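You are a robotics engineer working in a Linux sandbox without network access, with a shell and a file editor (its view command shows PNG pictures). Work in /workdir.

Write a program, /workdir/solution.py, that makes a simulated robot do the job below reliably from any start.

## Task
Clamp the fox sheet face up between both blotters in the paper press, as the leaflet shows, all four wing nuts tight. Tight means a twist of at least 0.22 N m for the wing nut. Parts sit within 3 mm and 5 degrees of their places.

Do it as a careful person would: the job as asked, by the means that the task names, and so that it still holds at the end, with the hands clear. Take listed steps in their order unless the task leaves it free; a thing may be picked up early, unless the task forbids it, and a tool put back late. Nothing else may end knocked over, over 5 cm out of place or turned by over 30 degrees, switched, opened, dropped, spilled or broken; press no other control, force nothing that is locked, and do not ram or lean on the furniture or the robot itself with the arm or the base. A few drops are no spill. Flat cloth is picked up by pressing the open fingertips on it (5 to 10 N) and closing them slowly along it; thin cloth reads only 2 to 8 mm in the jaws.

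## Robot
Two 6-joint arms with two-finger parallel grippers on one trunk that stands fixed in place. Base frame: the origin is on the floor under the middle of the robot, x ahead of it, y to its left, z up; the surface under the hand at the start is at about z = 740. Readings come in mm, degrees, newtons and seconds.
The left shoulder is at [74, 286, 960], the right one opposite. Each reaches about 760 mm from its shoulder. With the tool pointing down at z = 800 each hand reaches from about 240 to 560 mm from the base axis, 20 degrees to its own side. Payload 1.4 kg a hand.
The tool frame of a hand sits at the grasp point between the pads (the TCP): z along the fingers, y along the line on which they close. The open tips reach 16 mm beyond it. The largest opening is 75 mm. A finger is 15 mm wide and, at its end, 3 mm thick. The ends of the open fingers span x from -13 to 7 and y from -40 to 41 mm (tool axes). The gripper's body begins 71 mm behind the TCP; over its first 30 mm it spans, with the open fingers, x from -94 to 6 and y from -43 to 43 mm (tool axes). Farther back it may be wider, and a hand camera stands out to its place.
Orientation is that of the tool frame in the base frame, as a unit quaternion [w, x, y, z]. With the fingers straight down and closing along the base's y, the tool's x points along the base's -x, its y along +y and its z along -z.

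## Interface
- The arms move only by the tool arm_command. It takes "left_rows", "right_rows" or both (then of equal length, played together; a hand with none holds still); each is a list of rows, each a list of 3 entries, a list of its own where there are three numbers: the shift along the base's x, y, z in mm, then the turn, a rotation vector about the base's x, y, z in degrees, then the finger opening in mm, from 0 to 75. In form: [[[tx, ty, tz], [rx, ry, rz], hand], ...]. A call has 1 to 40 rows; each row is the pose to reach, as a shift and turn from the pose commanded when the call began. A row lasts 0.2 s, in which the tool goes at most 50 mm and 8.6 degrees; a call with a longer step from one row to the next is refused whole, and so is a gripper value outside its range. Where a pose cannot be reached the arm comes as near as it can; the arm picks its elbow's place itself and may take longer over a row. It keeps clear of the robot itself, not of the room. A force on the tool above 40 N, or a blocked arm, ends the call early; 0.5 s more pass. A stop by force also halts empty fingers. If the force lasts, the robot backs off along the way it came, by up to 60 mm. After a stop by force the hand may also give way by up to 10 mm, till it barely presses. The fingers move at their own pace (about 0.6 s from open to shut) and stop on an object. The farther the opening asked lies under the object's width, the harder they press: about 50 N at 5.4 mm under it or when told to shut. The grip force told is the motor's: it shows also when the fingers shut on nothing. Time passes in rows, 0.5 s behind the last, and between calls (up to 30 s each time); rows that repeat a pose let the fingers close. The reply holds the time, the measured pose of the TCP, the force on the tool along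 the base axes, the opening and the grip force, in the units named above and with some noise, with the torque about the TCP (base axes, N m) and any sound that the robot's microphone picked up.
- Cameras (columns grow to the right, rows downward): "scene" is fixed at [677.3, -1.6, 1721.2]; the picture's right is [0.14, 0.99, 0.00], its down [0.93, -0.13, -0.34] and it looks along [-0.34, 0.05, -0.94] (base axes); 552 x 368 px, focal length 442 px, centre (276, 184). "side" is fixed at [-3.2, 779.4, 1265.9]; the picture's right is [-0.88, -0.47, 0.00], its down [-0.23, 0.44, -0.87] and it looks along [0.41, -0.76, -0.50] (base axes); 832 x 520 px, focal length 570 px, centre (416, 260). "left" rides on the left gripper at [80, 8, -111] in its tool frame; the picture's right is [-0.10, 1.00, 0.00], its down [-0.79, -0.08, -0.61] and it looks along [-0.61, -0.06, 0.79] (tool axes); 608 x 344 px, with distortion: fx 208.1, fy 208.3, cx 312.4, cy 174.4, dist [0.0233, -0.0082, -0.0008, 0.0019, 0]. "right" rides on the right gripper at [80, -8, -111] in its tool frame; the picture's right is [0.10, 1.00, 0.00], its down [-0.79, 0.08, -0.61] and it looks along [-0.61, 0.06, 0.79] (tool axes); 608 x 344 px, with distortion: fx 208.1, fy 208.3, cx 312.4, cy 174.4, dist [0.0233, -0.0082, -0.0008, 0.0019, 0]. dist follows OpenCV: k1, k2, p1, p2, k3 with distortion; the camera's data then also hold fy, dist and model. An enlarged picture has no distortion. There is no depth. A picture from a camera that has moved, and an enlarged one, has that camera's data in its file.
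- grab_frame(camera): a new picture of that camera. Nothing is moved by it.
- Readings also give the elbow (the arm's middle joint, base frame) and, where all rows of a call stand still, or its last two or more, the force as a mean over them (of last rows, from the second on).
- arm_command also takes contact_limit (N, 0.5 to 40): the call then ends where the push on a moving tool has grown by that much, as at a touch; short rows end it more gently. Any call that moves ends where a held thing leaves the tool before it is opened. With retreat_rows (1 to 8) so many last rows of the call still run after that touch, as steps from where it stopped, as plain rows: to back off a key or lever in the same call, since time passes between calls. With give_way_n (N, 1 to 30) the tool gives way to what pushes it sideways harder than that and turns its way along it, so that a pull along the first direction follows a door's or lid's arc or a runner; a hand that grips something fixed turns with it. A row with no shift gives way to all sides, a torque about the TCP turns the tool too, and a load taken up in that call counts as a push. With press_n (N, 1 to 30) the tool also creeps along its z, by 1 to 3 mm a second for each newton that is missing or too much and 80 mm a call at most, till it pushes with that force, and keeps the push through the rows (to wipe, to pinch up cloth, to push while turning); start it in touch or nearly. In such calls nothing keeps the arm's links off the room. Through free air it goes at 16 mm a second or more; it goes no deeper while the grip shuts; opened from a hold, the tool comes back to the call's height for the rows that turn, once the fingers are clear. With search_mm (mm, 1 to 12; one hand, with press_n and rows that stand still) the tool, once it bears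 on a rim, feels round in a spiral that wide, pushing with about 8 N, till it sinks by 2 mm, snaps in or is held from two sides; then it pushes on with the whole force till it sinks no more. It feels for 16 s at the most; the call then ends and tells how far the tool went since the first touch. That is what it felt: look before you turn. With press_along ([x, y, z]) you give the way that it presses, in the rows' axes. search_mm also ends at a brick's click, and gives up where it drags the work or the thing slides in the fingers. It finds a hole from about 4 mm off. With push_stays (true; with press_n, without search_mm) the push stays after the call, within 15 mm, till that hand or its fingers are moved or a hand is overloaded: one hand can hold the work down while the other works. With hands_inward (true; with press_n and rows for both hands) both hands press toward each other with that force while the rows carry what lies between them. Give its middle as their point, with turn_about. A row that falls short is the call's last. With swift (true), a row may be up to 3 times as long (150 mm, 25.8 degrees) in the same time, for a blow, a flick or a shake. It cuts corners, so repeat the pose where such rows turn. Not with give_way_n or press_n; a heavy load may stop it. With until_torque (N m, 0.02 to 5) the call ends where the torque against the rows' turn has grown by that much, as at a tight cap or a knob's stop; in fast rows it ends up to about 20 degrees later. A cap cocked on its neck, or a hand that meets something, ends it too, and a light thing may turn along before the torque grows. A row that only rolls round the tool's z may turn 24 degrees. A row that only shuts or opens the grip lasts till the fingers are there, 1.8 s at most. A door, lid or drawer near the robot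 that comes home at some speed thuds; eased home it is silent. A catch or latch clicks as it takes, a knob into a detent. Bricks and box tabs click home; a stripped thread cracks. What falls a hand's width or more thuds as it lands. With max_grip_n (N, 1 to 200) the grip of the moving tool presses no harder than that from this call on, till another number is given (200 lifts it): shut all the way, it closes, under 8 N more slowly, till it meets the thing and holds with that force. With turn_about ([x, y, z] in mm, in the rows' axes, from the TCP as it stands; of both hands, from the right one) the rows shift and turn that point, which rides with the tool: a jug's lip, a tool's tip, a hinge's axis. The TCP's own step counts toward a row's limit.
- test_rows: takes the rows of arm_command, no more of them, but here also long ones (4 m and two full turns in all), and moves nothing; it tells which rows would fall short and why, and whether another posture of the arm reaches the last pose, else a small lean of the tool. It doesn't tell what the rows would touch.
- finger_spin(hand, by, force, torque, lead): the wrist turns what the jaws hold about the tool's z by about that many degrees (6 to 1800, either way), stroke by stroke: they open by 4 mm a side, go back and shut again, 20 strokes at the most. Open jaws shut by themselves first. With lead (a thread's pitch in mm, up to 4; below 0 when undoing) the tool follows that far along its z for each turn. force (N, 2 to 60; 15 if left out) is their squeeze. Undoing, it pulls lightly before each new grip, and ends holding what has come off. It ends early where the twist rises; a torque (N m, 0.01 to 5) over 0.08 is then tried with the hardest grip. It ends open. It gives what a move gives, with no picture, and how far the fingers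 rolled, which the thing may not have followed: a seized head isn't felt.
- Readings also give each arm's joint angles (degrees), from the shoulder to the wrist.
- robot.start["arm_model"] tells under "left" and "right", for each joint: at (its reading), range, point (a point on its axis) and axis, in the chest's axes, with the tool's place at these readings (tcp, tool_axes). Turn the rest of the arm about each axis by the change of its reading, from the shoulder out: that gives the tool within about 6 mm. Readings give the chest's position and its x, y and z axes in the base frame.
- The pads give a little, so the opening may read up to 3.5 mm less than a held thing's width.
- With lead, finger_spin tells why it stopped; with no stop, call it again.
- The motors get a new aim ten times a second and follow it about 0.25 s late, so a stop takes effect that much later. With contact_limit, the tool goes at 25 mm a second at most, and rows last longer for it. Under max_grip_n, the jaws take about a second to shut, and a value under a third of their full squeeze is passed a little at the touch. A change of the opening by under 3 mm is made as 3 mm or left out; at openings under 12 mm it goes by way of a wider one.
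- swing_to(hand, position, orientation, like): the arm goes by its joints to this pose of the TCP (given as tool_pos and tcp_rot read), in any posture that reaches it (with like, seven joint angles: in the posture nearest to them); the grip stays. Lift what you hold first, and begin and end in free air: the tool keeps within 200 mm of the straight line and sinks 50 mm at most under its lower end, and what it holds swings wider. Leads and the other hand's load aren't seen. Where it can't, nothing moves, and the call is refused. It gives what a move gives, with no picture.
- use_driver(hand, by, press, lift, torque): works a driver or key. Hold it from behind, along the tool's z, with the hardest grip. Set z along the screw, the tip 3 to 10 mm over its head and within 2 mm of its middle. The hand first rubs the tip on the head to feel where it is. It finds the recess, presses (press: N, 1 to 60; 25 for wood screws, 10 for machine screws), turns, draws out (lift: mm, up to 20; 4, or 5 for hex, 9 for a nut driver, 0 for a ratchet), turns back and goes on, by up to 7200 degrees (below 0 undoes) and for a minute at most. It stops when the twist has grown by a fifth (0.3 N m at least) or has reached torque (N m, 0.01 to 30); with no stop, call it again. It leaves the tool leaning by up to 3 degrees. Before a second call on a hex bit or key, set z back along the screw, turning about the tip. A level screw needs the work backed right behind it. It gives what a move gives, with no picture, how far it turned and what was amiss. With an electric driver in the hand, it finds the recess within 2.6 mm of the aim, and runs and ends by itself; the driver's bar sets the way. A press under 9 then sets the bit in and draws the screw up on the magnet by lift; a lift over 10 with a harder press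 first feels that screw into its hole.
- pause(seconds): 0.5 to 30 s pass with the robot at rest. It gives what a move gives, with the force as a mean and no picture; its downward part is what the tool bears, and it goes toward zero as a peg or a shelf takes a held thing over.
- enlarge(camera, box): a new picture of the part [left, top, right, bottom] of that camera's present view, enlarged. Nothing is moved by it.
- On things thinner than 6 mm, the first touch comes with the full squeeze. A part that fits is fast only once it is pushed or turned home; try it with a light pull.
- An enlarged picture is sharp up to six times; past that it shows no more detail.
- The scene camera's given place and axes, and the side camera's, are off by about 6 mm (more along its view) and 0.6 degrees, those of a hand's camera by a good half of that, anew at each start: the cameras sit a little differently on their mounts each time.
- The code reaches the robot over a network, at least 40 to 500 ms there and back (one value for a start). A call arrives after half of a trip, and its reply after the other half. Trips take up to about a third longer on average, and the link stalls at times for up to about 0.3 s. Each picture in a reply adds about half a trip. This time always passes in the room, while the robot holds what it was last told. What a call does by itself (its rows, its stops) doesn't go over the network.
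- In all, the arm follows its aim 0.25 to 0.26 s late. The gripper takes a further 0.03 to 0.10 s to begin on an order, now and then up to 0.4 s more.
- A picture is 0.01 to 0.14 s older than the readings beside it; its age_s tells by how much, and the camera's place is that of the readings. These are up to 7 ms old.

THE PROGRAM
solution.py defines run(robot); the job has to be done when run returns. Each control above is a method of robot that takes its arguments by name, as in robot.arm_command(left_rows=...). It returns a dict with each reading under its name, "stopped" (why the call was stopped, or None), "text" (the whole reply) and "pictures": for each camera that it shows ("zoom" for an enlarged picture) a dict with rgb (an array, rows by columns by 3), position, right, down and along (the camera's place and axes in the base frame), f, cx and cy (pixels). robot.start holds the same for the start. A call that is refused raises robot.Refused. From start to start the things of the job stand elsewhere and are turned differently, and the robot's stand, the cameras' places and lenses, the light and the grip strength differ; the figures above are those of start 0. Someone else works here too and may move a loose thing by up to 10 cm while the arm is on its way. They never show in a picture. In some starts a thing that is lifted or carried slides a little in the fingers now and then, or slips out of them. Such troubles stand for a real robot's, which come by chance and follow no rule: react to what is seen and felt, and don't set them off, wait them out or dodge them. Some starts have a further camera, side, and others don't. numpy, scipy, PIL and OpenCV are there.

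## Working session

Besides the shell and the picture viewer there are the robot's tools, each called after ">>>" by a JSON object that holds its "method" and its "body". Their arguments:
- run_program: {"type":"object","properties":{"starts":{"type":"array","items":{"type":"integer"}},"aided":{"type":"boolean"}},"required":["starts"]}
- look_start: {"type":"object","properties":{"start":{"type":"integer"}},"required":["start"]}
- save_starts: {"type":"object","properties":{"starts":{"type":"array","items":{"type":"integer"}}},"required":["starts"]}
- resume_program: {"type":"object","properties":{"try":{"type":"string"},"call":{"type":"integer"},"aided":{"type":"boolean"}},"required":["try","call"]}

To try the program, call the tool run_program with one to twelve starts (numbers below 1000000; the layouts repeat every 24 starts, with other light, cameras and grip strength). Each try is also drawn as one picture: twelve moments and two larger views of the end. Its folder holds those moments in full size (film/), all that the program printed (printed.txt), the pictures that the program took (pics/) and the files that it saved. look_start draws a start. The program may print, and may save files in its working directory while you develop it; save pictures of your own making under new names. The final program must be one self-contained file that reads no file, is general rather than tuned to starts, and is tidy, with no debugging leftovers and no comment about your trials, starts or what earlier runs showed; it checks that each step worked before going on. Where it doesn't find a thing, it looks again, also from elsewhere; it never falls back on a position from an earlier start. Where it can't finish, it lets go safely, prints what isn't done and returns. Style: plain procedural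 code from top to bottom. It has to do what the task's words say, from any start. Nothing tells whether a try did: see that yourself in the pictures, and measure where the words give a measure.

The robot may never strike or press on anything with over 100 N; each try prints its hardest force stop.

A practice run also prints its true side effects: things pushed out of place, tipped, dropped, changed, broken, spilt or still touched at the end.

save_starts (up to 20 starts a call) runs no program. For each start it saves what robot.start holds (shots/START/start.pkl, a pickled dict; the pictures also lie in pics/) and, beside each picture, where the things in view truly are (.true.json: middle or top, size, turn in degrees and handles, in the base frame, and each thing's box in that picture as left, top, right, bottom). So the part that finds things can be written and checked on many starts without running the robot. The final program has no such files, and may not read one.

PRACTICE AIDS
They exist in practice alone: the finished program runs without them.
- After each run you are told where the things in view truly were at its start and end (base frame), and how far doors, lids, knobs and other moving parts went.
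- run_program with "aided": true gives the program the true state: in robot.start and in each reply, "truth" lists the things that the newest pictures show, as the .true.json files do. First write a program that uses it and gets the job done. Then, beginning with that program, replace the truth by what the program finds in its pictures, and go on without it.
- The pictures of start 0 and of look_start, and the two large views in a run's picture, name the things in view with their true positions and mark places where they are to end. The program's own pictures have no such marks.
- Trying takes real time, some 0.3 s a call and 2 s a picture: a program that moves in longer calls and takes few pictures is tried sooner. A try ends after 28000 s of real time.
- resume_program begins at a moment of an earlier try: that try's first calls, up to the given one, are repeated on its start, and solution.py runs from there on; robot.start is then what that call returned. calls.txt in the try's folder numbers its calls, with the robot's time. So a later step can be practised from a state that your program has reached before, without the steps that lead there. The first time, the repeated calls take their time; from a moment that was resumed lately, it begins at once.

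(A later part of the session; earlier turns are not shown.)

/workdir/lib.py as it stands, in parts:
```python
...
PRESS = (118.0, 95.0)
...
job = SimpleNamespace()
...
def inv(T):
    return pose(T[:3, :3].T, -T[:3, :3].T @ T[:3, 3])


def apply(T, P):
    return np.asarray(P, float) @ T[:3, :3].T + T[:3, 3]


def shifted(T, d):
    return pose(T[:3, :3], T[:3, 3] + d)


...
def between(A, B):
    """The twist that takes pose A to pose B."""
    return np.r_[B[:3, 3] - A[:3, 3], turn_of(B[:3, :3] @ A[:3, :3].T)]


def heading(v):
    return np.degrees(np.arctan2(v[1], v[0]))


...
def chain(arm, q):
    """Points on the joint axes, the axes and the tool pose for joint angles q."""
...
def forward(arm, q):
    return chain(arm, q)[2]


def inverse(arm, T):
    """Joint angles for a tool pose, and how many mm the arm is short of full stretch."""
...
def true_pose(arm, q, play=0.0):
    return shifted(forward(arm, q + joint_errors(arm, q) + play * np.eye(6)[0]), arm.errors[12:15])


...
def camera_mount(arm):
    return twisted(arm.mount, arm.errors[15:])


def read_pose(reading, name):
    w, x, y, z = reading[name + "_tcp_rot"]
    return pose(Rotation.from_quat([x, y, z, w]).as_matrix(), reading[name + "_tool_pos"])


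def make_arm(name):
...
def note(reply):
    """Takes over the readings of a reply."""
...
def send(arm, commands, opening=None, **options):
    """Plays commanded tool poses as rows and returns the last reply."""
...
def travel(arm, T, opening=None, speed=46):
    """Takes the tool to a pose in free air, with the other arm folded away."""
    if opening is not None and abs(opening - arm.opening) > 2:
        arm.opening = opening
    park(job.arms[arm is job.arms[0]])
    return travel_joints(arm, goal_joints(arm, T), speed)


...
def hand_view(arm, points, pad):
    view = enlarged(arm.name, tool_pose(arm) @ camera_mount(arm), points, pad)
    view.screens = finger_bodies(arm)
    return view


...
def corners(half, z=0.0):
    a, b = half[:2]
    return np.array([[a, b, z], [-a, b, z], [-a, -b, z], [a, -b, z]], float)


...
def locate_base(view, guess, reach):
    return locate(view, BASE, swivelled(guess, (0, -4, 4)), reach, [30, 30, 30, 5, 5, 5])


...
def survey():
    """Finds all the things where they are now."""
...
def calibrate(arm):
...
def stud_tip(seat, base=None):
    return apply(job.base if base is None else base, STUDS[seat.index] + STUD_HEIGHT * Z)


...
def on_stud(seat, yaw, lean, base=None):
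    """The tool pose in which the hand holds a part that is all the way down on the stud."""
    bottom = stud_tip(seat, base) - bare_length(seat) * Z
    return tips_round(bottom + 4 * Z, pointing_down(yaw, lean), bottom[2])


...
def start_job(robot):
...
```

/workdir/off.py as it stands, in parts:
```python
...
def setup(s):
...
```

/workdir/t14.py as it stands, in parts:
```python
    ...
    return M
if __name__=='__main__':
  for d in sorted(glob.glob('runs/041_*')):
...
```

```bash
cd /workdir && for d in runs/041_start{3,5,18,21}; do echo == $d; grep -a "lined\|\] washer \[\|nut on\|pull\|TROUBLE\|_stud" $d/log.txt | sed -e 's/^\[[0-9]* //' -e 's/  */ /g' | cut -c1-100 | head -48; done; grep -a TRUE runs/041_start3/log.txt | tail -2 | cut -c1-400
```

```text
== runs/041_start3
#252] 079_stud [ 0.39 -1.98 0.08] 0.93
#258] 081_stud [0.28 0.02 0.13] 0.95
#258] lined [0.38 0.15 6.24]
#259] washer [ 0.02 0.36 -7.88] [-0.6 -0.8 0.1]
#276] 086_stud [0.54 1.74 0.04] 0.94
#278] 088_stud [-0.21 -0.74 0.03] 0.94
#278] lined [0.36 0.79 7.59]
#282] 090_stud [ 0.18 -1.25 0.11] 1.00
#282] lined [-0.24 1.23 6.39]
#287] 092_stud [ 0.43 -0.18 0.15] 1.00
#287] lined [ 0.25 -0.01 6.33]
#288] washer [ 0.01 -0.02 -7.56] [-0.1 -0.9 0.1]
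#309] 097_stud [ 0.8 0.11 -0.03] 0.63
#335] 102_stud [-2.09 1.21 0.05] 0.88
#341] 104_stud [ 0.76 -0.46 0.13] 1.00
#341] lined [-0.76 0.03 7.59]
#346] 106_stud [-0.13 0.3 0.07] 1.00
#346] lined [-0.58 -0.02 7.53]
#347] washer [ 0.2 0.37 -7.52] [-0.2 -0.4 0.6]
#353] TROUBLE put_washers Trouble('a part is not where it was seen')
#387] 124_stud [-1.57 0.04 0.03] 0.96
#393] 126_stud [-0.35 -1.17 0.19] 1.00
#393] lined [0.94 0.78 7.23]
#398] 128_stud [0. 0.36 0.17] 1.00
#398] lined [ 1.12 -0.12 7.28]
#403] 130_stud [ 0.39 -0.33 0.14] 1.00
#403] lined [-0.29 -0.26 6.96]
#404] washer [ 0.21 0.47 -6.73] [-0.5 -0.5 0.2]
#419] 135_stud [-2.15 2.23 -0.03] 0.72
#425] 137_stud [-0.29 -0.32 0.07] 0.56
#425] lined [1.16 0.31 7.89]
#430] 139_stud [0.03 0.08 0.04] 0.53
#430] lined [-0.08 -0.15 5.65]
#431] nut on [ 0.26 -0.12 -3.13] [ 1.5 -0.1 4.2]
#433] pull -3.60 [-1.36 -1.55 -1.38] [-2.3 -1. -6.2]
#525] 154_stud [-2.21 0.04 -0.17] 0.80
#531] 156_stud [-0.11 -0.5 0.05] 0.63
#531] lined [ 0.26 -0.06 7.25]
#532] nut on [-1.43 0.58 -2.27] [-0.8 0.5 7.9]
#533] nut on [-0.77 0.15 -2.25] [-0.8 0.4 4.9]
#534] nut on [ 0.05 0.84 -2.27] [ 0.3 -0.7 4.8]
#537] pull -4.81 [-0.61 0.25 -1.54] [ 0.8 1.4 -6.9]
#602] TROUBLE put_nuts Trouble('the fingers did not close on the part as they should')
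#648] 178_stud [-3.11 -1.27 -0.1 ] 0.84
#654] 180_stud [-0.21 -0.47 -0.21] 0.74
#654] lined [1.01 0.91 8.51]
#659] 182_stud [-0.09 0.23 -0.11] 0.76
#659] lined [1.52 0.24 8.1 ]
== runs/041_start5
#241] 075_stud [ 1.53 -1.38 0.06] 0.90
#247] 077_stud [ 0.01 -1.03 0.22] 0.94
#247] lined [1.17 0.06 7.31]
#252] 079_stud [ 0.08 -0.32 0.17] 0.93
#252] lined [-0.85 -0.32 6.79]
#257] 081_stud [-0.28 0.21 0.16] 0.91
#257] lined [-0.53 -0.27 6.73]
#258] washer [ 1.63 -0.56 0.11] [1. 0.1 7.4]
#259] washer [ 2.38 -0.54 0.71] [0.3 0.3 2.4]
#260] washer [ 3.57 -0.49 0.53] [-0.2 -0.5 3.9]
#261] TROUBLE put_washers Trouble('a washer does not go on its stud')
#304] 105_stud [-2.7 -1.64 0.04] 0.92
#309] 107_stud [ 1.5 -1.59 0.19] 0.91
#309] lined [-1.43 1.16 7.48]
#312] 109_stud [-0.33 0.34 0.22] 0.94
#312] lined [ 0.47 -0.54 7.7 ]
#317] 111_stud [-0.07 0.43 0.22] 0.95
#317] lined [ 1.08 -0.42 7.87]
#318] washer [ 1.42 -0.62 -0.08] [0.8 0.4 7.2]
#319] washer [ 2.91 -0.74 0.72] [0. 0.2 2.2]
#320] washer [ 3.51 -0.84 0.45] [0.3 0.2 3.4]
#321] TROUBLE put_washers Trouble('a washer does not go on its stud')
#363] 134_stud [-0.25 -1.26 0.06] 0.91
#365] 136_stud [ 0.16 -0.71 0.19] 0.95
#365] lined [-0.08 0.57 7.52]
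#366] washer [-0.28 -0.23 -8.28] [-0.6 1.1 0. ]
#380] 141_stud [-1.23 0.06 0.01] 0.91
#386] 143_stud [ 1.3 -0.41 0.09] 0.97
#386] lined [-3.17 -0.2 6.5 ]
#390] 145_stud [-0.52 0.27 0.1 ] 0.99
#390] lined [ 0.55 -0.18 6.73]
#391] washer [ 1.92 -0.29 -0.76] [0.3 0. 7.8]
#392] washer [ 2.5 0.35 -0.44] [1. 0.4 2.8]
#393] washer [ 3.51 1.11 -0.33] [1.3 0. 2.3]
#394] TROUBLE put_washers Trouble('a washer does not go on its stud')
#434] 166_stud [-2.42 -0.33 0.01] 0.84
#440] 168_stud [ 0.6 -0.28 0.08] 0.99
#440] lined [-1.08 0.62 5.65]
#445] 170_stud [0.42 0.01 0.05] 0.92
#445] lined [ 0.82 -0.07 7.21]
#447] 172_stud [-0.6 0.11 0.04] 0.98
#447] lined [ 0.79 -0.1 7.15]
#448] washer [ 0.26 0.02 -8.72] [-0.1 0.1 0.1]
#454] 174_stud [-1.48 -0.35 0.06] 0.64
#484] 179_stud [-2.41 2.96 -0. ] 0.89
#490] 181_stud [ 1.57 -1.64 0.15] 1.00
#490] lined [-0.48 2.01 7.21]
#493] 183_stud [0.22 0. 0.13] 1.00
== runs/041_start18
#222] 069_stud [ 1.19 -0.52 0.12] 0.92
#228] 071_stud [-0.17 -0.39 0.05] 1.00
#228] lined [-0.9 0.95 5.19]
#232] 073_stud [-0.35 -0.42 0.04] 1.00
#232] lined [0.42 0.26 7.36]
#233] washer [ 2.58 -0.92 -0.3 ] [-0.7 1.7 7.3]
#234] washer [ 3.05 -1.16 0.23] [ 1.9 -0.3 4.2]
#235] washer [ 3.82 -0.93 0.25] [ 0.6 -0.9 4.1]
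#236] TROUBLE put_washers Trouble('a washer does not go on its stud')
#285] 100_stud [-0.86 -0.53 0.05] 0.88
#291] 102_stud [ 0.07 -0.05 -0.01] 1.00
#291] lined [-0.89 0.81 6.82]
#295] 104_stud [-0.17 -0.05 -0.04] 1.00
#295] lined [0.03 0.33 6.66]
#296] washer [ 0.03 -1.47 -8.19] [-0.1 0.5 0.9]
#312] 109_stud [0.34 1.03 0.12] 0.96
#318] 111_stud [-0.25 -1.01 -0.03] 1.00
#318] lined [-0.32 0.59 7.56]
#319] washer [ 1.45 -0.47 -8.92] [-0.4 -0.4 0.8]
#334] 116_stud [-3.36 1.66 -0.07] 0.91
#340] 118_stud [-0.99 -1.4 -0.31] 1.00
#340] lined [1.33 1.62 6.2 ]
#345] 120_stud [ 0.6 -0.37 -0.32] 0.98
#345] lined [-0.01 0.98 6.55]
#350] 122_stud [ 0.22 0.22 -0.29] 0.98
#350] lined [-0.47 -0.4 6.9 ]
#351] washer [ 2.04 -1.08 -2.85] [-0.5 1.3 2.2]
#352] washer [ 1.6 -0.46 -10. ] [ 2.1 -0.8 1.1]
#375] 127_stud [0.2 0.22 0.09] 0.55
#405] 132_stud [-1.74 2.05 0.03] 0.91
#411] 134_stud [ 0.05 -2.46 0.06] 1.00
#411] lined [-1.36 3.11 4.92]
#416] 136_stud [-0.02 0.83 0.08] 1.00
#416] lined [ 0.44 -1.19 7.84]
#421] 138_stud [-0.05 0.34 0.08] 1.00
#421] lined [ 1.03 -0.12 6.75]
#422] washer [ 0.96 -0.77 -7.85] [-0.7 -0.1 -0.1]
#438] 143_stud [-4.15 1.13 -0.09] 0.81
#443] 145_stud [0.73 1.63 0.09] 0.84
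#443] lined [-0.82 -1.4 6.1 ]
#448] 147_stud [-0.28 -0.78 0.03] 0.86
#448] lined [0.43 1.4 7.71]
#451] 149_stud [ 0.12 -0.15 0.01] 0.82
#451] lined [-0.16 -0.06 5.97]
#452] nut on [-0.23 0.39 -2.98] [-0.1 0.6 5.3]
#453] nut on [-0.18 -0.03 -3. ] [-2.4 -3.9 0.5]
#455] pull -3.93 [ 0.5 -1.26 -2.24] [ 0. -0.4 -6.8]
#520] 159_stud [-1.62 0.76 0.05] 0.77
== runs/041_start21
#278] TROUBLE lay_plate Trouble('the plate is not where it was seen')
#332] 124_stud [-0.26 0.37 0.14] 0.96
#334] 126_stud [-0.05 0.61 -0.01] 1.00
#334] lined [ 0. -0.69 5.83]
#335] washer [ 0.37 -1.25 -9.26] [0.1 0. 0.1]
#354] 131_stud [ 1.29 -1.25 0.14] 0.88
#357] 133_stud [-0.81 -1.21 0.19] 1.00
#357] lined [0.49 1.19 6.87]
#362] 135_stud [1.01 0.14 0.25] 1.00
#362] lined [-0.93 1.08 4.76]
#367] 137_stud [-0.84 0.32 0.23] 0.96
#367] lined [ 2.15 -1.78 8.73]
#368] washer [ 3.25 -2.41 0.64] [-0.1 0.7 8.5]
#369] washer [ 4.72 -3.26 1.5 ] [0.1 0.4 1.4]
#370] washer [ 5.87 -4.52 1.35] [ 0.8 -1.2 2.8]
#372] TROUBLE put_washers Trouble('a washer does not go on its stud')
#412] 157_stud [ 1.76 -2.32 0.18] 0.87
#418] 159_stud [-0.05 -0.45 0.28] 1.00
#418] lined [-0.57 -0.17 6.62]
#419] washer [ 3.07 -1.72 1.51] [-1.1 1.5 3.7]
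#420] washer [ 5.76 -3.93 2.12] [0.2 0.3 2.8]
#421] washer [ 6.15 -4.33 2.31] [ 0.5 -1.4 3.7]
#423] TROUBLE put_washers Trouble('a washer does not go on its stud')
#464] 180_stud [ 3.13 -2.09 0.15] 0.86
#470] 182_stud [-2.5 0.34 0.23] 1.00
#470] lined [ 1.93 -1.39 7.3 ]
#475] 184_stud [ 0.43 -0.12 0.16] 1.00
#475] lined [-1.55 1.44 6.46]
#477] 186_stud [-0.3 0.3 0.18] 1.00
#477] lined [ 0.1 -0.49 7.11]
#478] washer [ 0.57 0.22 -7.77] [ 0.4 -0.4 0.6]
#484] 188_stud [-0.28 -0.3 0.23] 0.77
#532] 196_stud [-2.79 3.18 0.01] 0.96
#538] 198_stud [ 1.53 -0.66 0.15] 0.95
#538] lined [-0.86 0.53 6.92]
#543] 200_stud [-0.29 0.11 0.12] 0.96
#543] lined [ 0.77 -0.73 6.61]
#548] 202_stud [-0.36 0.22 0.11] 0.95
#548] lined [0.07 1.85 7.46]
#549] washer [ 0.41 -0.53 -7.79] [ 0.2 1.3 -0.1]
#582] 210_stud [-0.19 2.32 0.03] 0.95
#588] 212_stud [-0.39 -0.83 0.15] 0.98
#588] lined [0.56 0.92 6.21]
#592] 214_stud [-0.19 -0.62 0.17] 0.97
#592] lined [0.1 0.72 6.12]
#596] 216_stud [0.23 0.05 0.18] 0.95
#596] lined [-0.66 -0.31 6. ]
#597] washer [ 0.64 -0.52 -7.69] [-0.1 0.1 0.7]
[524 #324] TRUE [430.0, 256.0] -90.00 [('otter', [-1.0, 2.0, -5.0], -2.0, 1), ('otter', [0.0, 0.0, -2.0], -1.0, 1), ('plate', [1.0, 0.0, 17.0], 0.0, 1)]
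[634 #409] TRUE [430.0, 256.0] -90.00 [('otter', [-1.0, 2.0, -5.0], -2.0, 1), ('otter', [0.0, 0.0, -2.0], -1.0, 1), ('plate', [1.0, 0.0, 17.0], 0.0, 1), ('asher', [-97.0, 75.0, 13.0], -43.0, 1), ('asher', [-98.0, -75.0, 13.0], 40.0, 1), ('asher', [97.0, 76.0, 16.0], -62.0, 1), ('asher', [99.0, -75.0, 16.0], -23.0, 1)]
```

```bash
cd /workdir && python3 -c "
import pickle
s=pickle.load(open('shots/3/start.pkl','rb'))
for k,v in s.items():
    if k not in('pictures','text','arm_model'): print(k,v)
print(s['text'][:900]); print(s['arm_model']['left'])
p=s['pictures']['left']; print({k:v for k,v in p.items() if k!='rgb'})
"; cat exp3.py | head -50; cat build.py
```

```text
stopped None
time_s 0.0
left_tool_pos [255.3, 469.3, 990.7]
left_tcp_rot [-0.004, -0.002, 1.0, 0.003]
left_wrist_force [0.2, -0.5, 0.2]
left_wrist_torque [0.01, -0.01, -0.03]
left_finger_gap 75.0
left_grip_force 0.0
left_joint angles [-35.0, 4.7, 0.0, 97.3, 78.1, 90.5, -34.8]
left_elbow [93.8, 324.0, 1223.1]
right_tool_pos [268.8, -452.5, 1023.3]
right_tcp_rot [0.0, 0.002, 1.0, -0.005]
right_wrist_force [0.4, -0.3, -1.0]
right_wrist_torque [0.0, 0.0, 0.03]
right_finger_gap 75.0
right_grip_force 0.0
right_joint angles [-30.8, 5.5, 0.0, 89.0, 85.2, 90.5, -30.6]
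right_elbow [98.9, -322.9, 1222.9]
chest position [-0.1, 0.0, 959.9]
chest axes [[1.0, 0.0, 0.0], [0.0, 1.0, 0.0], [0.0, 0.0, 1.0]]
time_s: 0.0
left_tool_pos: [255.3, 469.3, 990.7]
left_tcp_rot: [-0.004, -0.002, 1.0, 0.003]
left_wrist_force: [0.2, -0.5, 0.2]
left_wrist_torque: [0.01, -0.01, -0.03]
left_finger_gap: 75.0
left_grip_force: 0.0
left_joint angles: [-35.0, 4.7, 0.0, 97.3, 78.1, 90.5, -34.8]
left_elbow: [93.8, 324.0, 1223.1]
right_tool_pos: [268.8, -452.5, 1023.3]
right_tcp_rot: [0.0, 0.002, 1.0, -0.005]
right_wrist_force: [0.4, -0.3, -1.0]
right_wrist_torque: [0.0, 0.0, 0.03]
right_finger_gap: 75.0
right_grip_force: 0.0
right_joint angles: [-30.8, 5.5, 0.0, 89.0, 85.2, 90.5, -30.6]
right_elbow: [98.9, -322.9, 1222.9]
chest position: [-0.1, 0.0, 959.9]
chest axes: [[1.0, 0.0, 0.0], [0.0, 1.0, 0.0], [0.0, 0.0, 1.0]]
{'at': [-35.01, 4.69, 0.0, 97.33, 78.06, 90.52, -34.82], 'range': [[-148.0, 173.0], [-88.0, 118.0], [0.0, 0.0], [2.0, 175.0], [-88.0, 88.0], [2.0, 178.0], [-118.0, 118.0]], 'point': [[60.0, 300.0, -40.9], [76.4, 311.5, 0.0], [76.4, 311.5, 0.0], [94.1, 323.8, 263.1], [300.6, 468.5, 270.8], [332.8, 491.1, 196.7], [300.2, 468.7, 161.5]], 'axis': [[0.0, 0.0, -1.0], [-0.5738, 0.819, 0.0], [0.0, 0.0, 0.0], [-0.5738, 0.819, 0.0], [-0.5738, 0.819, 0.0], [0.819, 0.5738, -0.0014], [0.0063, -0.0066, 1.0]], 'slides': [False, False, False, False, False, False, False], 'tcp': [255.4, 469.4, 30.8], 'tool_axes': [[-1.0, -0.0034, 0.0063], [-0.0033, 1.0, 0.0066], [-0.0063, 0.0066, -1.0]]}
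{'position': array([ 175.5,  475.6, 1102.5]), 'right': array([0.0962, 0.9953, 0.0061]), 'down': array([ 0.7903, -0.0801,  0.6074]), 'along': array([ 0.6051, -0.0536, -0.7944]), 'f': 208.1, 'cx': 312.4, 'cy': 174.4, 'fy': 208.3, 'dist': array([ 0.0233, -0.0082, -0.0008,  0.0019,  0.    ]), 'model': 'radial', 'age_s': 0.023}
def compare():
    b=truth('press base')[0];B=flat(*b['centre'][:2],BASE_Z,b['yaw']+90)
    if abs(wrap(heading(B[:3,0])-heading(job.base[:3,0])))>90: B=B@flat(0,0,0,180)
    W=B@inv(job.base)
    log('world off',between(job.base,B))
    for name,ps in (('press drawing board',[job.board]),('sheet holder',[job.rack]),('press plate',[box_of(job.plate)[0]]),('spacer washer',[p.T for p in job.washers]),('wing nut',[box_of(p)[0] for p in job.nuts])):
        for t in truth(name):
            if not ps: log('CMP',name,'MISSING');continue
            T=min([W@p for p in ps],key=lambda T:np.linalg.norm(T[:3,3]-t['centre']))
            log('CMP',name,T[:3,3]-t['centre'],'tilt',tilt_of(T),t['tilt'],'yaw',wrap(heading(T[:3,0])-t['yaw'],90))
def run(robot):
    job.robot=Spy(robot)
    job.arms=[make_arm('left'),make_arm('right')];note(robot.start)
    job.scene_pose=camera_pose(robot.start['pictures']['scene'])
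    for a in job.arms:
        goal=np.array([85*a.side,-5,5,-20,0,0.0]);send(a,joint_rows(a,[goal],46))
    survey()
    r=job.robot.grab_frame(camera='scene')
    compare()
import sys,glob,re
# usage: build.py [final | experiment file]
mode=sys.argv[1] if len(sys.argv)>1 else 'dev'
parts=sorted(glob.glob('/workdir/src/[a-z]_*.py'))
s=''.join(open(p).read() for p in parts)
if mode=='final':
    s=''.join(l for l in s.splitlines(True) if not l.rstrip().endswith('# DEV')).rstrip()+'\n'
else:
    s+=open('/workdir/src/dev.py').read()
    open('/workdir/lib.py','w').write(s)
    if mode!='dev': s+=open(mode).read()
open('/workdir/solution.py','w').write(s)
compile(s,'solution.py','exec')
```

```bash
cd /workdir && cat > t16.py <<'E'
from off import *
R=[]
for s in range(0,40):
    setup(s) if s==0 else None
    st=pickle.load(open(f'shots/{s}/start.pkl','rb')); job.robot.start=st
    for n in ('left','right'):
        a=make_arm(n); j=np.delete(st['arm_model'][n]['at'],2); jr=np.delete(st[n+'_joint angles'],2)
        q=j*[-1,1,-1,-1,1,1]+[0,0,90,0,-90,0]
        if s<3: print(n,a.q,j)
        R.append(np.r_[a.q,j,jr-j])
R=np.array(R)
for k in range(6):
    p=np.polyfit(R[:,6+k],R[:,k],1); print(k,p,np.std(R[:,k]-np.polyval(p,R[:,6+k])),R[:,12+k].std(), np.ptp(R[:,k]))
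E
python3 t16.py
```

```text
left [-44.68  18.04  -4.87 -13.74   0.4   44.45] [44.69 18.01 85.14 76.25 90.38 44.53]
right [ 26.18   8.05  -5.84  -2.52   0.36 -26.07] [26.12  8.07 84.13 87.48 89.61 25.97]
left [ 47.54   3.83  12.71 -16.87   0.31 -47.31] [-47.48   3.8  102.76  73.06  90.31 -47.32]
right [-19.26   6.62  10.44 -16.74  -0.48  19.03] [-19.28   6.53 100.55  73.17  90.53 -19.06]
left [-27.03   8.51   7.52 -15.98   0.36  26.8 ] [27.06  8.53 97.48 74.04 90.33 26.85]
right [-23.99   5.81  11.37 -16.94  -0.6   23.88] [-24.05   5.8  101.38  73.07  90.59 -23.93]
0 [-0.17 -0.83] 28.60872792924002 0.03216267246358722 95.36325620461366
1 [1.   0.01] 0.05628257003052229 0.027436289836638015 22.20823299421666
2 [  1.   -89.86] 0.07453237653259695 0.02763348286047311 26.05902274771853
3 [  1.   -89.96] 0.05828536822663559 0.02833284313301383 14.82008379597023
4 [-0.05  4.32] 0.4547802566779768 0.028124722220852237 1.4160721014075834
5 [0.18 0.82] 28.40197514520116 0.02954842423886649 94.7899091058499
```

```bash
cd /workdir && cat > exp10.py <<'E'
def run(robot):
    start_job(robot)
    D=[]
    def rec(tag,arm,r):
        D.append((tag,arm.name,inverse(arm,arm.command)[0],{k:v for k,v in r.items() if k not in('pictures','text','truth')}))
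        pickle.dump(D,open('D.pkl','wb'))
    survey(); arm=job.arms[0]; calibrate(arm)
    seats=sorted(job.seats,key=lambda s:np.linalg.norm(stud_tip(s)-arm.root))
    for n,seat in enumerate((seats[0],seats[2])):
        yaw=heading(stud_tip(seat)-arm.root)
        T=shifted(on_stud(seat,yaw,11),55*Z)
        r=travel(arm,T,36); rec('arrive',arm,r)
        for k in range(3): rec('wait',arm,note(robot.pause(seconds=0.5)))
        for j in range(5):
            c=inverse(arm,arm.command)[0]; e=np.eye(6)[j]
            for d in (1.5,-1.5):
                c=c+d*e; rec('step%d'%j,arm,send(arm,[forward(arm,c)]))
                for k in range(2): rec('wait',arm,note(robot.pause(seconds=0.5)))
                rec('wait3',arm,note(robot.pause(seconds=3)))
                if n==0 or j in (0,4):
                    v=hand_view(arm,apply(job.base,corners(PRESS)),15); seen,found=locate_base(v,job.base,20)
                    D.append(('pic',arm.name,arm.q,dict(cam=job.base@inv(seen)@v.T,found=found,errors=arm.errors,mount=camera_mount(arm))))
            st=0.2 if j in (1,2) else 0.1
            for d in [st]*11+[-st]*11:
                c=c+d*e; rec('ramp%d'%j,arm,send(arm,[forward(arm,c)]*2))
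        rec('end',arm,note(robot.pause(seconds=0.5)))
E
python3 build.py exp10.py
```

```text
(no output)
```

>>> {"method": "run_program", "body": {"starts": [5,21], "aided": true}}

```text
start 5: the program crashed; ended at 220 s after 203 calls; force stops 0; side effects: none; picture: runs/042_start5/film.png
truly, at the start (base frame, mm): press base middle [560.0, 167.0, 776.0], turned -91.0 degrees; blotter middle [583.0, -58.0, 815.0], turned 90.0 degrees; fox sheet middle [583.0, -11.0, 805.0], turned -90.0 degrees; blotter middle [583.0, -108.0, 815.0], turned 90.0 degrees; press plate middle [584.0, 480.0, 767.0], turned -96.0 degrees; spacer washer middle [385.0, 338.0, 752.0], turned 45.0 degrees; spacer washer middle [393.0, 550.0, 752.0], turned -98.0 degrees; spacer washer middle [392.0, 230.0, 752.0], turned 52.0 degrees; spacer washer middle [422.0, 598.0, 750.0], turned 114.0 degrees; wing nut middle [426.0, 40.0, 758.0], turned 160.0 degrees; wing nut middle [426.0, -22.0, 758.0], turned 175.0 degrees; wing nut middle [426.0, -84.0, 758.0], turned -170.0 degrees; wing nut middle [426.0, -146.0, 758.0], turned -155.0 degrees; folded shirt middle [503.0, -544.0, 771.0], turned -89.0 degrees; folded shirt middle [513.0, -540.0, 750.0], turned -91.0 degrees; press drawing board middle [538.0, 200.0, 744.0], turned -90.0 degrees
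truly, at the end (base frame, mm): press base middle [560.0, 167.0, 776.0], turned -91.0 degrees; blotter middle [583.0, -58.0, 815.0], turned 90.0 degrees; fox sheet middle [583.0, -11.0, 805.0], turned -90.0 degrees; blotter middle [583.0, -108.0, 815.0], turned 90.0 degrees; press plate middle [584.0, 480.0, 767.0], turned -96.0 degrees; spacer washer middle [385.0, 338.0, 752.0], turned 45.0 degrees; spacer washer middle [393.0, 550.0, 752.0], turned -98.0 degrees; spacer washer middle [392.0, 230.0, 752.0], turned 52.0 degrees; spacer washer middle [422.0, 598.0, 750.0], turned 114.0 degrees; wing nut middle [426.0, 40.0, 758.0], turned 160.0 degrees; wing nut middle [426.0, -22.0, 758.0], turned 175.0 degrees; wing nut middle [426.0, -84.0, 758.0], turned -170.0 degrees; wing nut middle [426.0, -146.0, 758.0], turned -155.0 degrees; press drawing board middle [538.0, 200.0, 744.0], turned -90.0 degrees; sheet holder middle [583.0, -60.0, 762.0], turned -90.0 degrees; leaflet middle [849.0, 261.0, 873.0], turned -94.0 degrees
Traceback (most recent call last):
  File "solution.py", line 2707, in run
    r=travel(arm,T,36); rec('arrive',arm,r)
  File "solution.py", line 421, in travel
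    return travel_joints(arm, goal_joints(arm, T), speed)
                              ~~~~~~~~~~~^^^^^^^^
  File "solution.py", line 386, in goal_joints
    raise Trouble("out of the %s arm's reach" % arm.name)
<run_path>.Trouble: out of the left arm's reach

start 21: the program crashed; ended at 266 s after 214 calls; force stops 0; side effects: none; picture: runs/042_start21/film.png
truly, at the start (base frame, mm): press base middle [558.0, 50.0, 776.0], turned -90.0 degrees; blotter middle [583.0, -208.0, 815.0], turned 90.0 degrees; fox sheet middle [583.0, -161.0, 805.0], turned -90.0 degrees; blotter middle [583.0, -258.0, 815.0], turned 90.0 degrees; press plate middle [540.0, 258.0, 767.0], turned 92.0 degrees; spacer washer middle [469.0, 449.0, 750.0], turned -118.0 degrees; spacer washer middle [396.0, 437.0, 752.0], turned 159.0 degrees; spacer washer middle [397.0, 74.0, 752.0], turned 99.0 degrees; spacer washer middle [530.0, 449.0, 750.0], turned -57.0 degrees; wing nut middle [426.0, -110.0, 758.0], turned 160.0 degrees; wing nut middle [425.0, -189.0, 756.0], turned 91.0 degrees; wing nut middle [426.0, -234.0, 758.0], turned -170.0 degrees; wing nut middle [426.0, -296.0, 758.0], turned -155.0 degrees; press drawing board middle [538.0, 50.0, 744.0], turned -90.0 degrees; sheet holder middle [583.0, -210.0, 762.0], turned -90.0 degrees
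truly, at the end (base frame, mm): press base middle [558.0, 50.0, 776.0], turned -90.0 degrees; blotter middle [583.0, -208.0, 815.0], turned 90.0 degrees; fox sheet middle [583.0, -161.0, 805.0], turned -90.0 degrees; blotter middle [583.0, -258.0, 815.0], turned 90.0 degrees; press plate middle [540.0, 258.0, 767.0], turned 92.0 degrees; spacer washer middle [469.0, 449.0, 750.0], turned -118.0 degrees; spacer washer middle [396.0, 437.0, 752.0], turned 159.0 degrees; spacer washer middle [397.0, 74.0, 752.0], turned 99.0 degrees; spacer washer middle [530.0, 449.0, 750.0], turned -57.0 degrees; wing nut middle [426.0, -110.0, 758.0], turned 160.0 degrees; wing nut middle [425.0, -189.0, 756.0], turned 91.0 degrees; wing nut middle [426.0, -234.0, 758.0], turned -170.0 degrees; wing nut middle [426.0, -296.0, 758.0], turned -155.0 degrees; press drawing board middle [538.0, 50.0, 744.0], turned -90.0 degrees; leaflet middle [817.0, 122.0, 873.0], turned -88.0 degrees; sheet holder middle [583.0, -210.0, 762.0], turned -90.0 degrees
Traceback (most recent call last):
  File "solution.py", line 2707, in run
    r=travel(arm,T,36); rec('arrive',arm,r)
  File "solution.py", line 421, in travel
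    return travel_joints(arm, goal_joints(arm, T), speed)
                              ~~~~~~~~~~~^^^^^^^^
  File "solution.py", line 386, in goal_joints
    raise Trouble("out of the %s arm's reach" % arm.name)
<run_path>.Trouble: out of the left arm's reach
```

```bash
cd /workdir && cat > t17.py <<'E'
from off import *
import sys
setup(5)
np.set_printoptions(precision=2,suppress=True,linewidth=220,floatmode='fixed',sign=' ')
arm=job.arms[0]
def jq(r,n='left'):
    s=1 if n=='left' else -1
    return (np.delete(r[n+'_joint angles'],2)-[0,0,90,90,90,0])*[-s,1,1,1,s,s]
if __name__=='__main__':
  for d in sys.argv[1:]:
    D=pickle.load(open(d+'/D.pkl','rb'))
    res=np.array([np.subtract(r['left_tool_pos'],forward(arm,jq(r))[:3,3]) for t,n,c,r in D if t!='pic'])
    print('pos resid',res.mean(0),res.std(0))
    dq=np.array([inverse(arm,read_pose(r,'left'))[0]-jq(r) for t,n,c,r in D if t!='pic']);print('dq',dq.mean(0),dq.std(0))
    el=np.array([np.subtract(r['left_elbow'],chain(arm,jq(r))[0][2]) for t,n,c,r in D if t!='pic']);print('elbow',el.mean(0),el.std(0))
    print(jq(D[0][3]))
    line='';prev=None
    for t,n,c,r in D:
        if t=='pic':
            arm.errors=r['errors']; line+='  PIC '+str(between(true_pose(arm,lastq),r['cam']@inv(r['mount'])));continue
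        lastq=jq(r)
        if t=='arrive' : print('arrive',c-jq(r)); j=None; continue
        if t[:4] in('step','ramp') :
            j=int(t[4])
            if t!=prev or t[:4]=='step': print(line); line=t+' '
        prev=t
        if j is None: print('wait',c-jq(r))
        else: line+=' %.2f'%(c[j]-jq(r)[j])
    print(line)
E
python3 t17.py runs/042_start5 runs/042_start21
```

```text
pos resid [-0.09  0.09  0.01] [ 0.22  0.24  0.21]
dq [ 0.01 -0.02  0.03 -0.00 -0.02 -0.03] [ 0.04  0.06  0.09  0.08  0.05  0.05]
elbow [-0.07  0.08 -0.08] [ 0.31  0.23  0.29]
[ -8.00  35.00  -3.80 -40.60  -0.60  -3.50]
arrive [-0.20 -1.18  0.93 -0.58  0.40 -0.37]
wait [-0.20 -1.18  0.83 -0.58  0.40 -0.37]
wait [-0.20 -1.18  0.83 -0.58  0.40 -0.37]
wait [-0.20 -1.08  0.83 -0.58  0.40 -0.37]

step0  0.50 0.50 0.50 0.50  PIC [-0.81 -1.11 -0.11 -0.22  0.13 -0.05]
step0  -0.50 -0.30 -0.30 -0.30  PIC [-0.32  1.02 -0.26 -0.12  0.10  0.20]
ramp0  -0.20 -0.10 -0.10 0.00 0.10 0.20 0.20 0.20 0.30 0.40 0.40 0.30 0.20 0.10 0.10 0.10 0.00 -0.10 -0.10 -0.20 -0.20 -0.20
step1  0.72 0.52 0.52 0.52  PIC [-0.13  1.30  0.30 -0.15 -0.03  0.18]
step1  -0.88 -0.88 -0.88 -0.88  PIC [-0.80  0.61 -0.19 -0.13  0.13  0.07]
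ramp1  -0.68 -0.48 -0.28 -0.08 0.12 0.32 0.52 0.62 0.82 0.92 0.52 0.12 0.02 -0.18 -0.38 -0.58 -0.78 -0.98 -0.68 -0.78 -0.98 -0.68
step2  0.53 0.43 0.43 0.43  PIC [-0.57  0.17  0.08 -0.14  0.07  0.07]
step2  -0.17 -0.17 -0.17 -0.17  PIC [-0.52  0.48 -0.13 -0.21  0.11  0.14]
ramp2  0.03 0.23 -0.07 0.13 0.43 0.53 0.73 0.43 0.63 0.43 0.63 0.43 0.23 0.03 -0.17 0.03 -0.07 0.03 0.03 0.13 -0.07 0.23
step3  0.22 0.12 0.12 0.12  PIC [-0.51  0.58 -0.28 -0.13  0.09  0.13]
step3  -0.68 -0.68 -0.68 -0.68  PIC [-0.62  0.52 -0.07 -0.13  0.11  0.12]
ramp3  -0.58 -0.48 -0.38 -0.18 -0.08 -0.18 -0.08 0.02 0.12 0.22 0.22 0.12 0.02 -0.18 -0.18 -0.28 -0.38 -0.48 -0.58 -0.68 -0.78 -0.88
step4  0.40 0.40 0.40 0.40  PIC [-0.60  0.07  0.21 -0.22  0.07  0.10]
step4  -0.50 -0.50 -0.50 -0.50  PIC [-0.74  0.56 -0.37 -0.06  0.13  0.06]
ramp4  -0.40 -0.30 -0.20 -0.10 -0.10 0.10 0.20 0.10 0.20 0.30 0.40 0.30 0.20 0.10 -0.00 -0.10 -0.20 -0.10 -0.20 -0.30 -0.40 -0.50 -0.50
pos resid [-0.09  0.09 -0.02] [ 0.23  0.26  0.28]
dq [ 0.01 -0.03  0.05 -0.03 -0.01 -0.02] [ 0.04  0.06  0.09  0.08  0.06  0.05]
elbow [-0.09  0.18  0.02] [ 0.29  0.39  0.32]
[-25.50  39.00 -11.10 -41.10   1.60  -7.60]
arrive [-0.21 -1.13  0.59 -0.09  0.26 -0.48]
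wait [-0.21 -1.13  0.59 -0.09  0.26 -0.48]
wait [-0.21 -1.13  0.49 -0.09  0.26 -0.48]
wait [-0.21 -1.13  0.49 -0.09  0.26 -0.48]

step0  0.19 0.19 0.19 0.19  PIC [-0.75 -1.11 -0.21 -0.14  0.08 -0.14]
step0  -0.31 -0.31 -0.31 -0.31  PIC [ 0.26  1.09 -0.16 -0.09  0.06  0.12]
ramp0  -0.21 -0.11 -0.11 -0.01 -0.01 -0.01 0.09 0.19 0.29 0.29 0.29 0.09 0.09 -0.01 -0.01 -0.11 -0.21 -0.21 -0.21 -0.31 -0.41 -0.31
step1  0.67 0.67 0.67 0.67  PIC [-0.14  0.92  0.33 -0.10  0.07  0.21]
step1  -0.73 -0.73 -0.73 -0.73  PIC [ 0.06  0.63  0.04 -0.10  0.04  0.10]
ramp1  -0.53 -0.33 -0.13 0.07 0.27 0.37 0.57 0.47 0.67 0.77 0.37 0.27 0.07 -0.13 -0.33 -0.53 -0.73 -0.93 -1.03 -0.93 -1.13 -0.63
step2  -0.01 -0.01 -0.01 -0.01  PIC [-0.30  0.50  0.13 -0.03  0.07  0.10]
step2  -0.31 -0.31 -0.21 -0.21  PIC [-0.11  0.46 -0.29 -0.03  0.06  0.07]
ramp2  -0.01 0.19 0.19 0.39 -0.01 0.09 0.19 0.29 -0.01 -0.11 -0.31 -0.51 -0.31 -0.51 -0.61 -0.31 -0.51 -0.21 -0.41 -0.11 -0.31 -0.51
step3  0.41 0.41 0.41 0.41  PIC [-0.19 -0.18  0.02 -0.08  0.05  0.01]
step3  -0.59 -0.59 -0.59 -0.59  PIC [-0.61  0.10 -0.11 -0.03  0.11  0.02]
ramp3  -0.39 -0.29 -0.19 -0.09 0.01 0.11 0.21 -0.09 0.01 0.11 0.21 0.11 0.01 -0.09 -0.19 -0.29 -0.39 -0.49 -0.09 -0.19 -0.19 -0.29
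step4  0.46 0.26 0.26 0.26  PIC [-0.12  0.11 -0.06 -0.16  0.08  0.04]
step4  -0.34 -0.44 -0.44 -0.44  PIC [-0.07  0.37  0.14 -0.06  0.04  0.09]
ramp4  -0.24 -0.14 -0.04 -0.04 0.06 0.16 0.26 0.36 0.06 0.16 0.26 0.16 0.06 -0.04 -0.14 -0.04 -0.14 -0.24 -0.14 -0.24 -0.34 -0.44 -0.44
```

```bash
cd /workdir && for d in runs/041_start*; do echo == $d; grep -a "lined\|nut on\|pull\|take the thread" $d/log.txt | sed -e 's/^\[[0-9]* #[0-9]*\] //' -e 's/  */ /g' -e 's/TROUBLE.*/FAIL/' -e 's/\.\([0-9]\)[0-9]/.\1/g' | awk '/^lined/{l=$0;next} /^nut on/{if(!n){s=l" | "$0} n++;next} /^pull/{print s" x"n" | "$0; n=0;next} {print "   "$0}' | cut -c1-150; done
```

```text
== runs/041_start0
lined [-0.9 -0.7 5.6] | nut on [-0.1 0.2 -2. ] [-0.4 -0.2 5.6] x3 | pull -3.2 [ 0.1 -1.6 -1.9] [-0.3 0.3 -7.2]
lined [-0.2 0.3 5.5] | nut on [ 0.3 0.4 -3.8] [-1.5 -0.8 4.2] x1 | pull -3.8 [-1.4 -0.9 -1.6 ] [-1. 0.7 -7.5]
lined [0.5 1.4 6.7] | nut on [-0.5 1.7 -0.3] [-1.5 1.1 12.4] x3 | pull -3.7 [-2.3 -4.6 -1.7] [ 0.3 -1.3 -8.3]
lined [0.5 0.6 5.8] | nut on [ 4.1 -0.9 -0.7] [ 1.3 -0.6 5.2] x3 | pull -0.1 [ 1.4 -3.1 9.0] [ 0.2 -0.4 -0.9]
   FAIL
lined [ 1.8 -0.9 6.6] | nut on [ 4.2 -1.7 -2.3 ] [1. 0.4 5.7] x3 | pull -1.1 [ 1.5 -1.3 3.6] [-2.4 1.4 -0.5]
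   FAIL
lined [1.3 0.5 5.0] | nut on [ 3.4 -0.7 -0.7] [0.5 0.6 4.6] x3 | pull -0.1 [ 1.7 -1.3 4.6] [-1.4 1.2 0.3]
   FAIL
lined [-1.1 2.1 6.3] | nut on [ 4.0 -0.5 -1.9] [1.2 0.2 5.8] x3 | pull -1.8 [ 2.5 -2.4 6.6] [-0.9 1. -0.1]
   FAIL
lined [-1.6 1.3 6.7] | nut on [ 0.4 0.1 -2.7] [-1.2 0.3 4.9] x3 | pull -3.7 [-1.6 -2.1 -2.0] [-2.3 1.4 -5.6]
== runs/041_start11
== runs/041_start12
lined [ 0.5 -0.3 6.4] | nut on [ 0.8 0.7 -3.8] [0.3 0.1 5.4] x1 | pull -3.8 [-0.9 -0.3 -2.5] [-0.1 0.2 -6. ]
lined [ 0.1 -0.2 8.4] | nut on [-0.4 -0.4 -2.1] [-0.8 0.5 8.2] x3 | pull -2.8 [-2.8 -1.2 -1.2 ] [-0.5 -1. -6.2]
lined [-0.4 0.2 7.1] | nut on [-0.3 0.0 -2.2] [-1.7 1.4 9.8] x3 | pull -3.1 [-0.8 -2.8 -1.5] [ 1.5 -1.3 -7.7]
lined [-0.3 0.2 6.1] | nut on [-0.0 -0.3 -3.6] [ 1.5 -0.6 5.3] x1 | pull -3.8 [-1.4 -0.5 -3.1] [-2. 1.5 -4.8]
== runs/041_start14
lined [-0.0 0.1 8.2] | nut on [-0.7 -0.1 -3.9] [-1.2 -1.6 3.7] x1 | pull -6.2 [-0.2 -1.9 -2.9] [ 1.3 1. -4.4]
lined [-0.3 -0.5 6.4 ] | nut on [ 1.3 -1.0 -3.1] [-0.3 0.6 5.7] x1 | pull -4.1 [-0.3 -0.9 -0.5] [-0.6 -0.5 -3.9]
lined [0.1 0.4 7.4] | nut on [ 0.0 -0.1 -3.5] [-0.9 1.1 6.8] x1 | pull -3.7 [-0.8 -3.0 -1.3 ] [ 1.8 -1.5 -7.9]
lined [ 0.1 -0.1 7.3] | nut on [ 1.8 -1.5 -1.9 ] [ 1.6 -0.6 4.9] x3 | pull -4.3 [-0.8 -0.9 -3.3 ] [-2.5 1.3 -3.6]
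== runs/041_start18
lined [-0.1 -0.0 5.9] | nut on [-0.2 0.3 -2.9] [-0.1 0.6 5.3] x2 | pull -3.9 [ 0.5 -1.2 -2.2] [ 0. -0.4 -6.8]
lined [-0.3 -0.3 6.1 ] | nut on [ 0.7 -0. -3.3] [-0.9 -0.9 3.6] x1 | pull -3.6 [ 0.4 0.3 -2.6] [-0.7 0.7 -5.9]
lined [0. 0.3 8.1] | nut on [-1.1 -0.0 -2.1] [-1.6 0.7 13.1] x3 | pull -5.5 [-0.1 -1.5 -1.4] [ 1.6 -1.3 -8.3]
   FAIL
== runs/041_start21
lined [-0.0 0.2 7.8 ] | nut on [ 0.2 1.3 -4.5] [-0.6 -0.5 3.6] x1 | pull -4.5 [-1.2 -0.7 -2.2] [-2.3 -0.2 -6. ]
lined [0.6 0.1 7.9] | nut on [-0.1 0.1 -3.0] [-0.7 0.8 8.5] x1 | pull -5.3 [ 0.2 -0.2 -1.4] [ 0.8 1.1 -7.6]
lined [-0.1 -0.1 7.3 ] | nut on [-1.2 0.0 -3.9] [-0.5 0.5 7.8] x1 | pull -5.4 [-1.3 -1.5 -1.7] [ 1.3 -0.2 -7.7]
lined [0.3 0.3 8.2] | nut on [ 0.8 0.2 -2.5] [-0.3 0.5 6. ] x3 | pull -3.1 [ 0.0 0.2 -2.0] [-0.7 -0.9 -5.8]
== runs/041_start23
lined [0.1 0.1 6.2] | nut on [-0.4 0.6 -2.7] [-1.2 0.3 10.2] x3 | pull -5.6 [-1.2 1. -2.4] [ 0.2 0.9 -7.5]
lined [2.0 0.8 9.2 ] | nut on [ 2.3 0.5 -0.7 ] [-0.1 -0.1 4.3] x3 | pull -3.3 [-0.6 -0.5 -0.9] [-2.3 0. -6.5]
lined [0.5 0.4 8.5 ] | nut on [ 0.0 0.0 -2.3] [1.2 0.7 6.6] x3 | pull -3.1 [-0.6 -1.8 -2.1] [-1.4 -0.3 -5.8]
== runs/041_start3
lined [-0.0 -0.1 5.6] | nut on [ 0.2 -0.1 -3.1] [ 1.5 -0.1 4.2] x1 | pull -3.6 [-1.3 -1.5 -1.3] [-2.3 -1. -6.2]
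lined [ 0.2 -0.0 7.2] | nut on [-1.4 0.5 -2.2] [-0.8 0.5 7.9] x3 | pull -4.8 [-0.6 0.2 -1.5] [ 0.8 1.4 -6.9]
lined [2.0 2.9 6.1] | nut on [ 0.6 1.7 -5. ] [-0.2 0.4 8.1] x1 | pull -7.2 [-0.0 -3.0 -1.8] [ 1.8 -1.5 -8.5]
   FAIL
== runs/041_start5
lined [-1.2 -0.8 5.9] | nut on [ 0.5 -0.0 -3.3] [ 0.7 -0.3 3.3] x1 | pull -3.5 [ 0.0 -1.2 -2.2] [-1.3 -0.6 -6.2]
lined [-0.2 -0.0 5.2] | nut on [ 0.4 -0.5 -2.7] [-0.6 0.8 8.9] x3 | pull -4.7 [ 0.2 0.7 -1.6] [ 1.4 0.1 -6.8]
lined [-0.1 0.2 6.1 ] | nut on [ 0.9 0.3 -3.2] [-0.8 -0.2 7.6] x1 | pull -5.9 [-1.3 -0.9 -1.0] [ 1.2 -0.5 -8. ]
   FAIL
== runs/041_start6
lined [0.5 1.6 7.9] | nut on [ 0.1 0.2 -1.1] [0. 1.2 6.9] x3 | pull -0.8 [ 0.8 -0.1 3.9] [ 0.4 0.5 -0.5]
   FAIL
lined [ 0.3 -0.5 8.9] | nut on [ 0.2 -0.4 -1.3 ] [ 0. -0.8 4.3] x3 | pull -1.7 [ 2.3 -0.3 0.1] [ 2.1 -0.1 -6. ]
lined [-0.0 -0.3 6.8] | nut on [-0.0 -0.5 -4.5 ] [ 0.7 -0.2 2. ] x1 | pull -4.7 [-1.6 -0.3 -0.2] [-2. -0.2 -6.8]
   FAIL
lined [0.0 0.0 6.0] | nut on [-0.2 0.7 -5.7] [-0.2 -0.4 7.4] x1 | pull -5.6 [-1.5 -0.5 -1.8] [ 0.6 -1.5 -8.5]
lined [-0.1 0.4 7.9 ] | nut on [ 0.4 -0.0 -3.3] [ 1. -0.7 5.3] x1 | pull -3.4 [-1.1 -0.6 -1.7] [-2. 1.1 -6. ]
```

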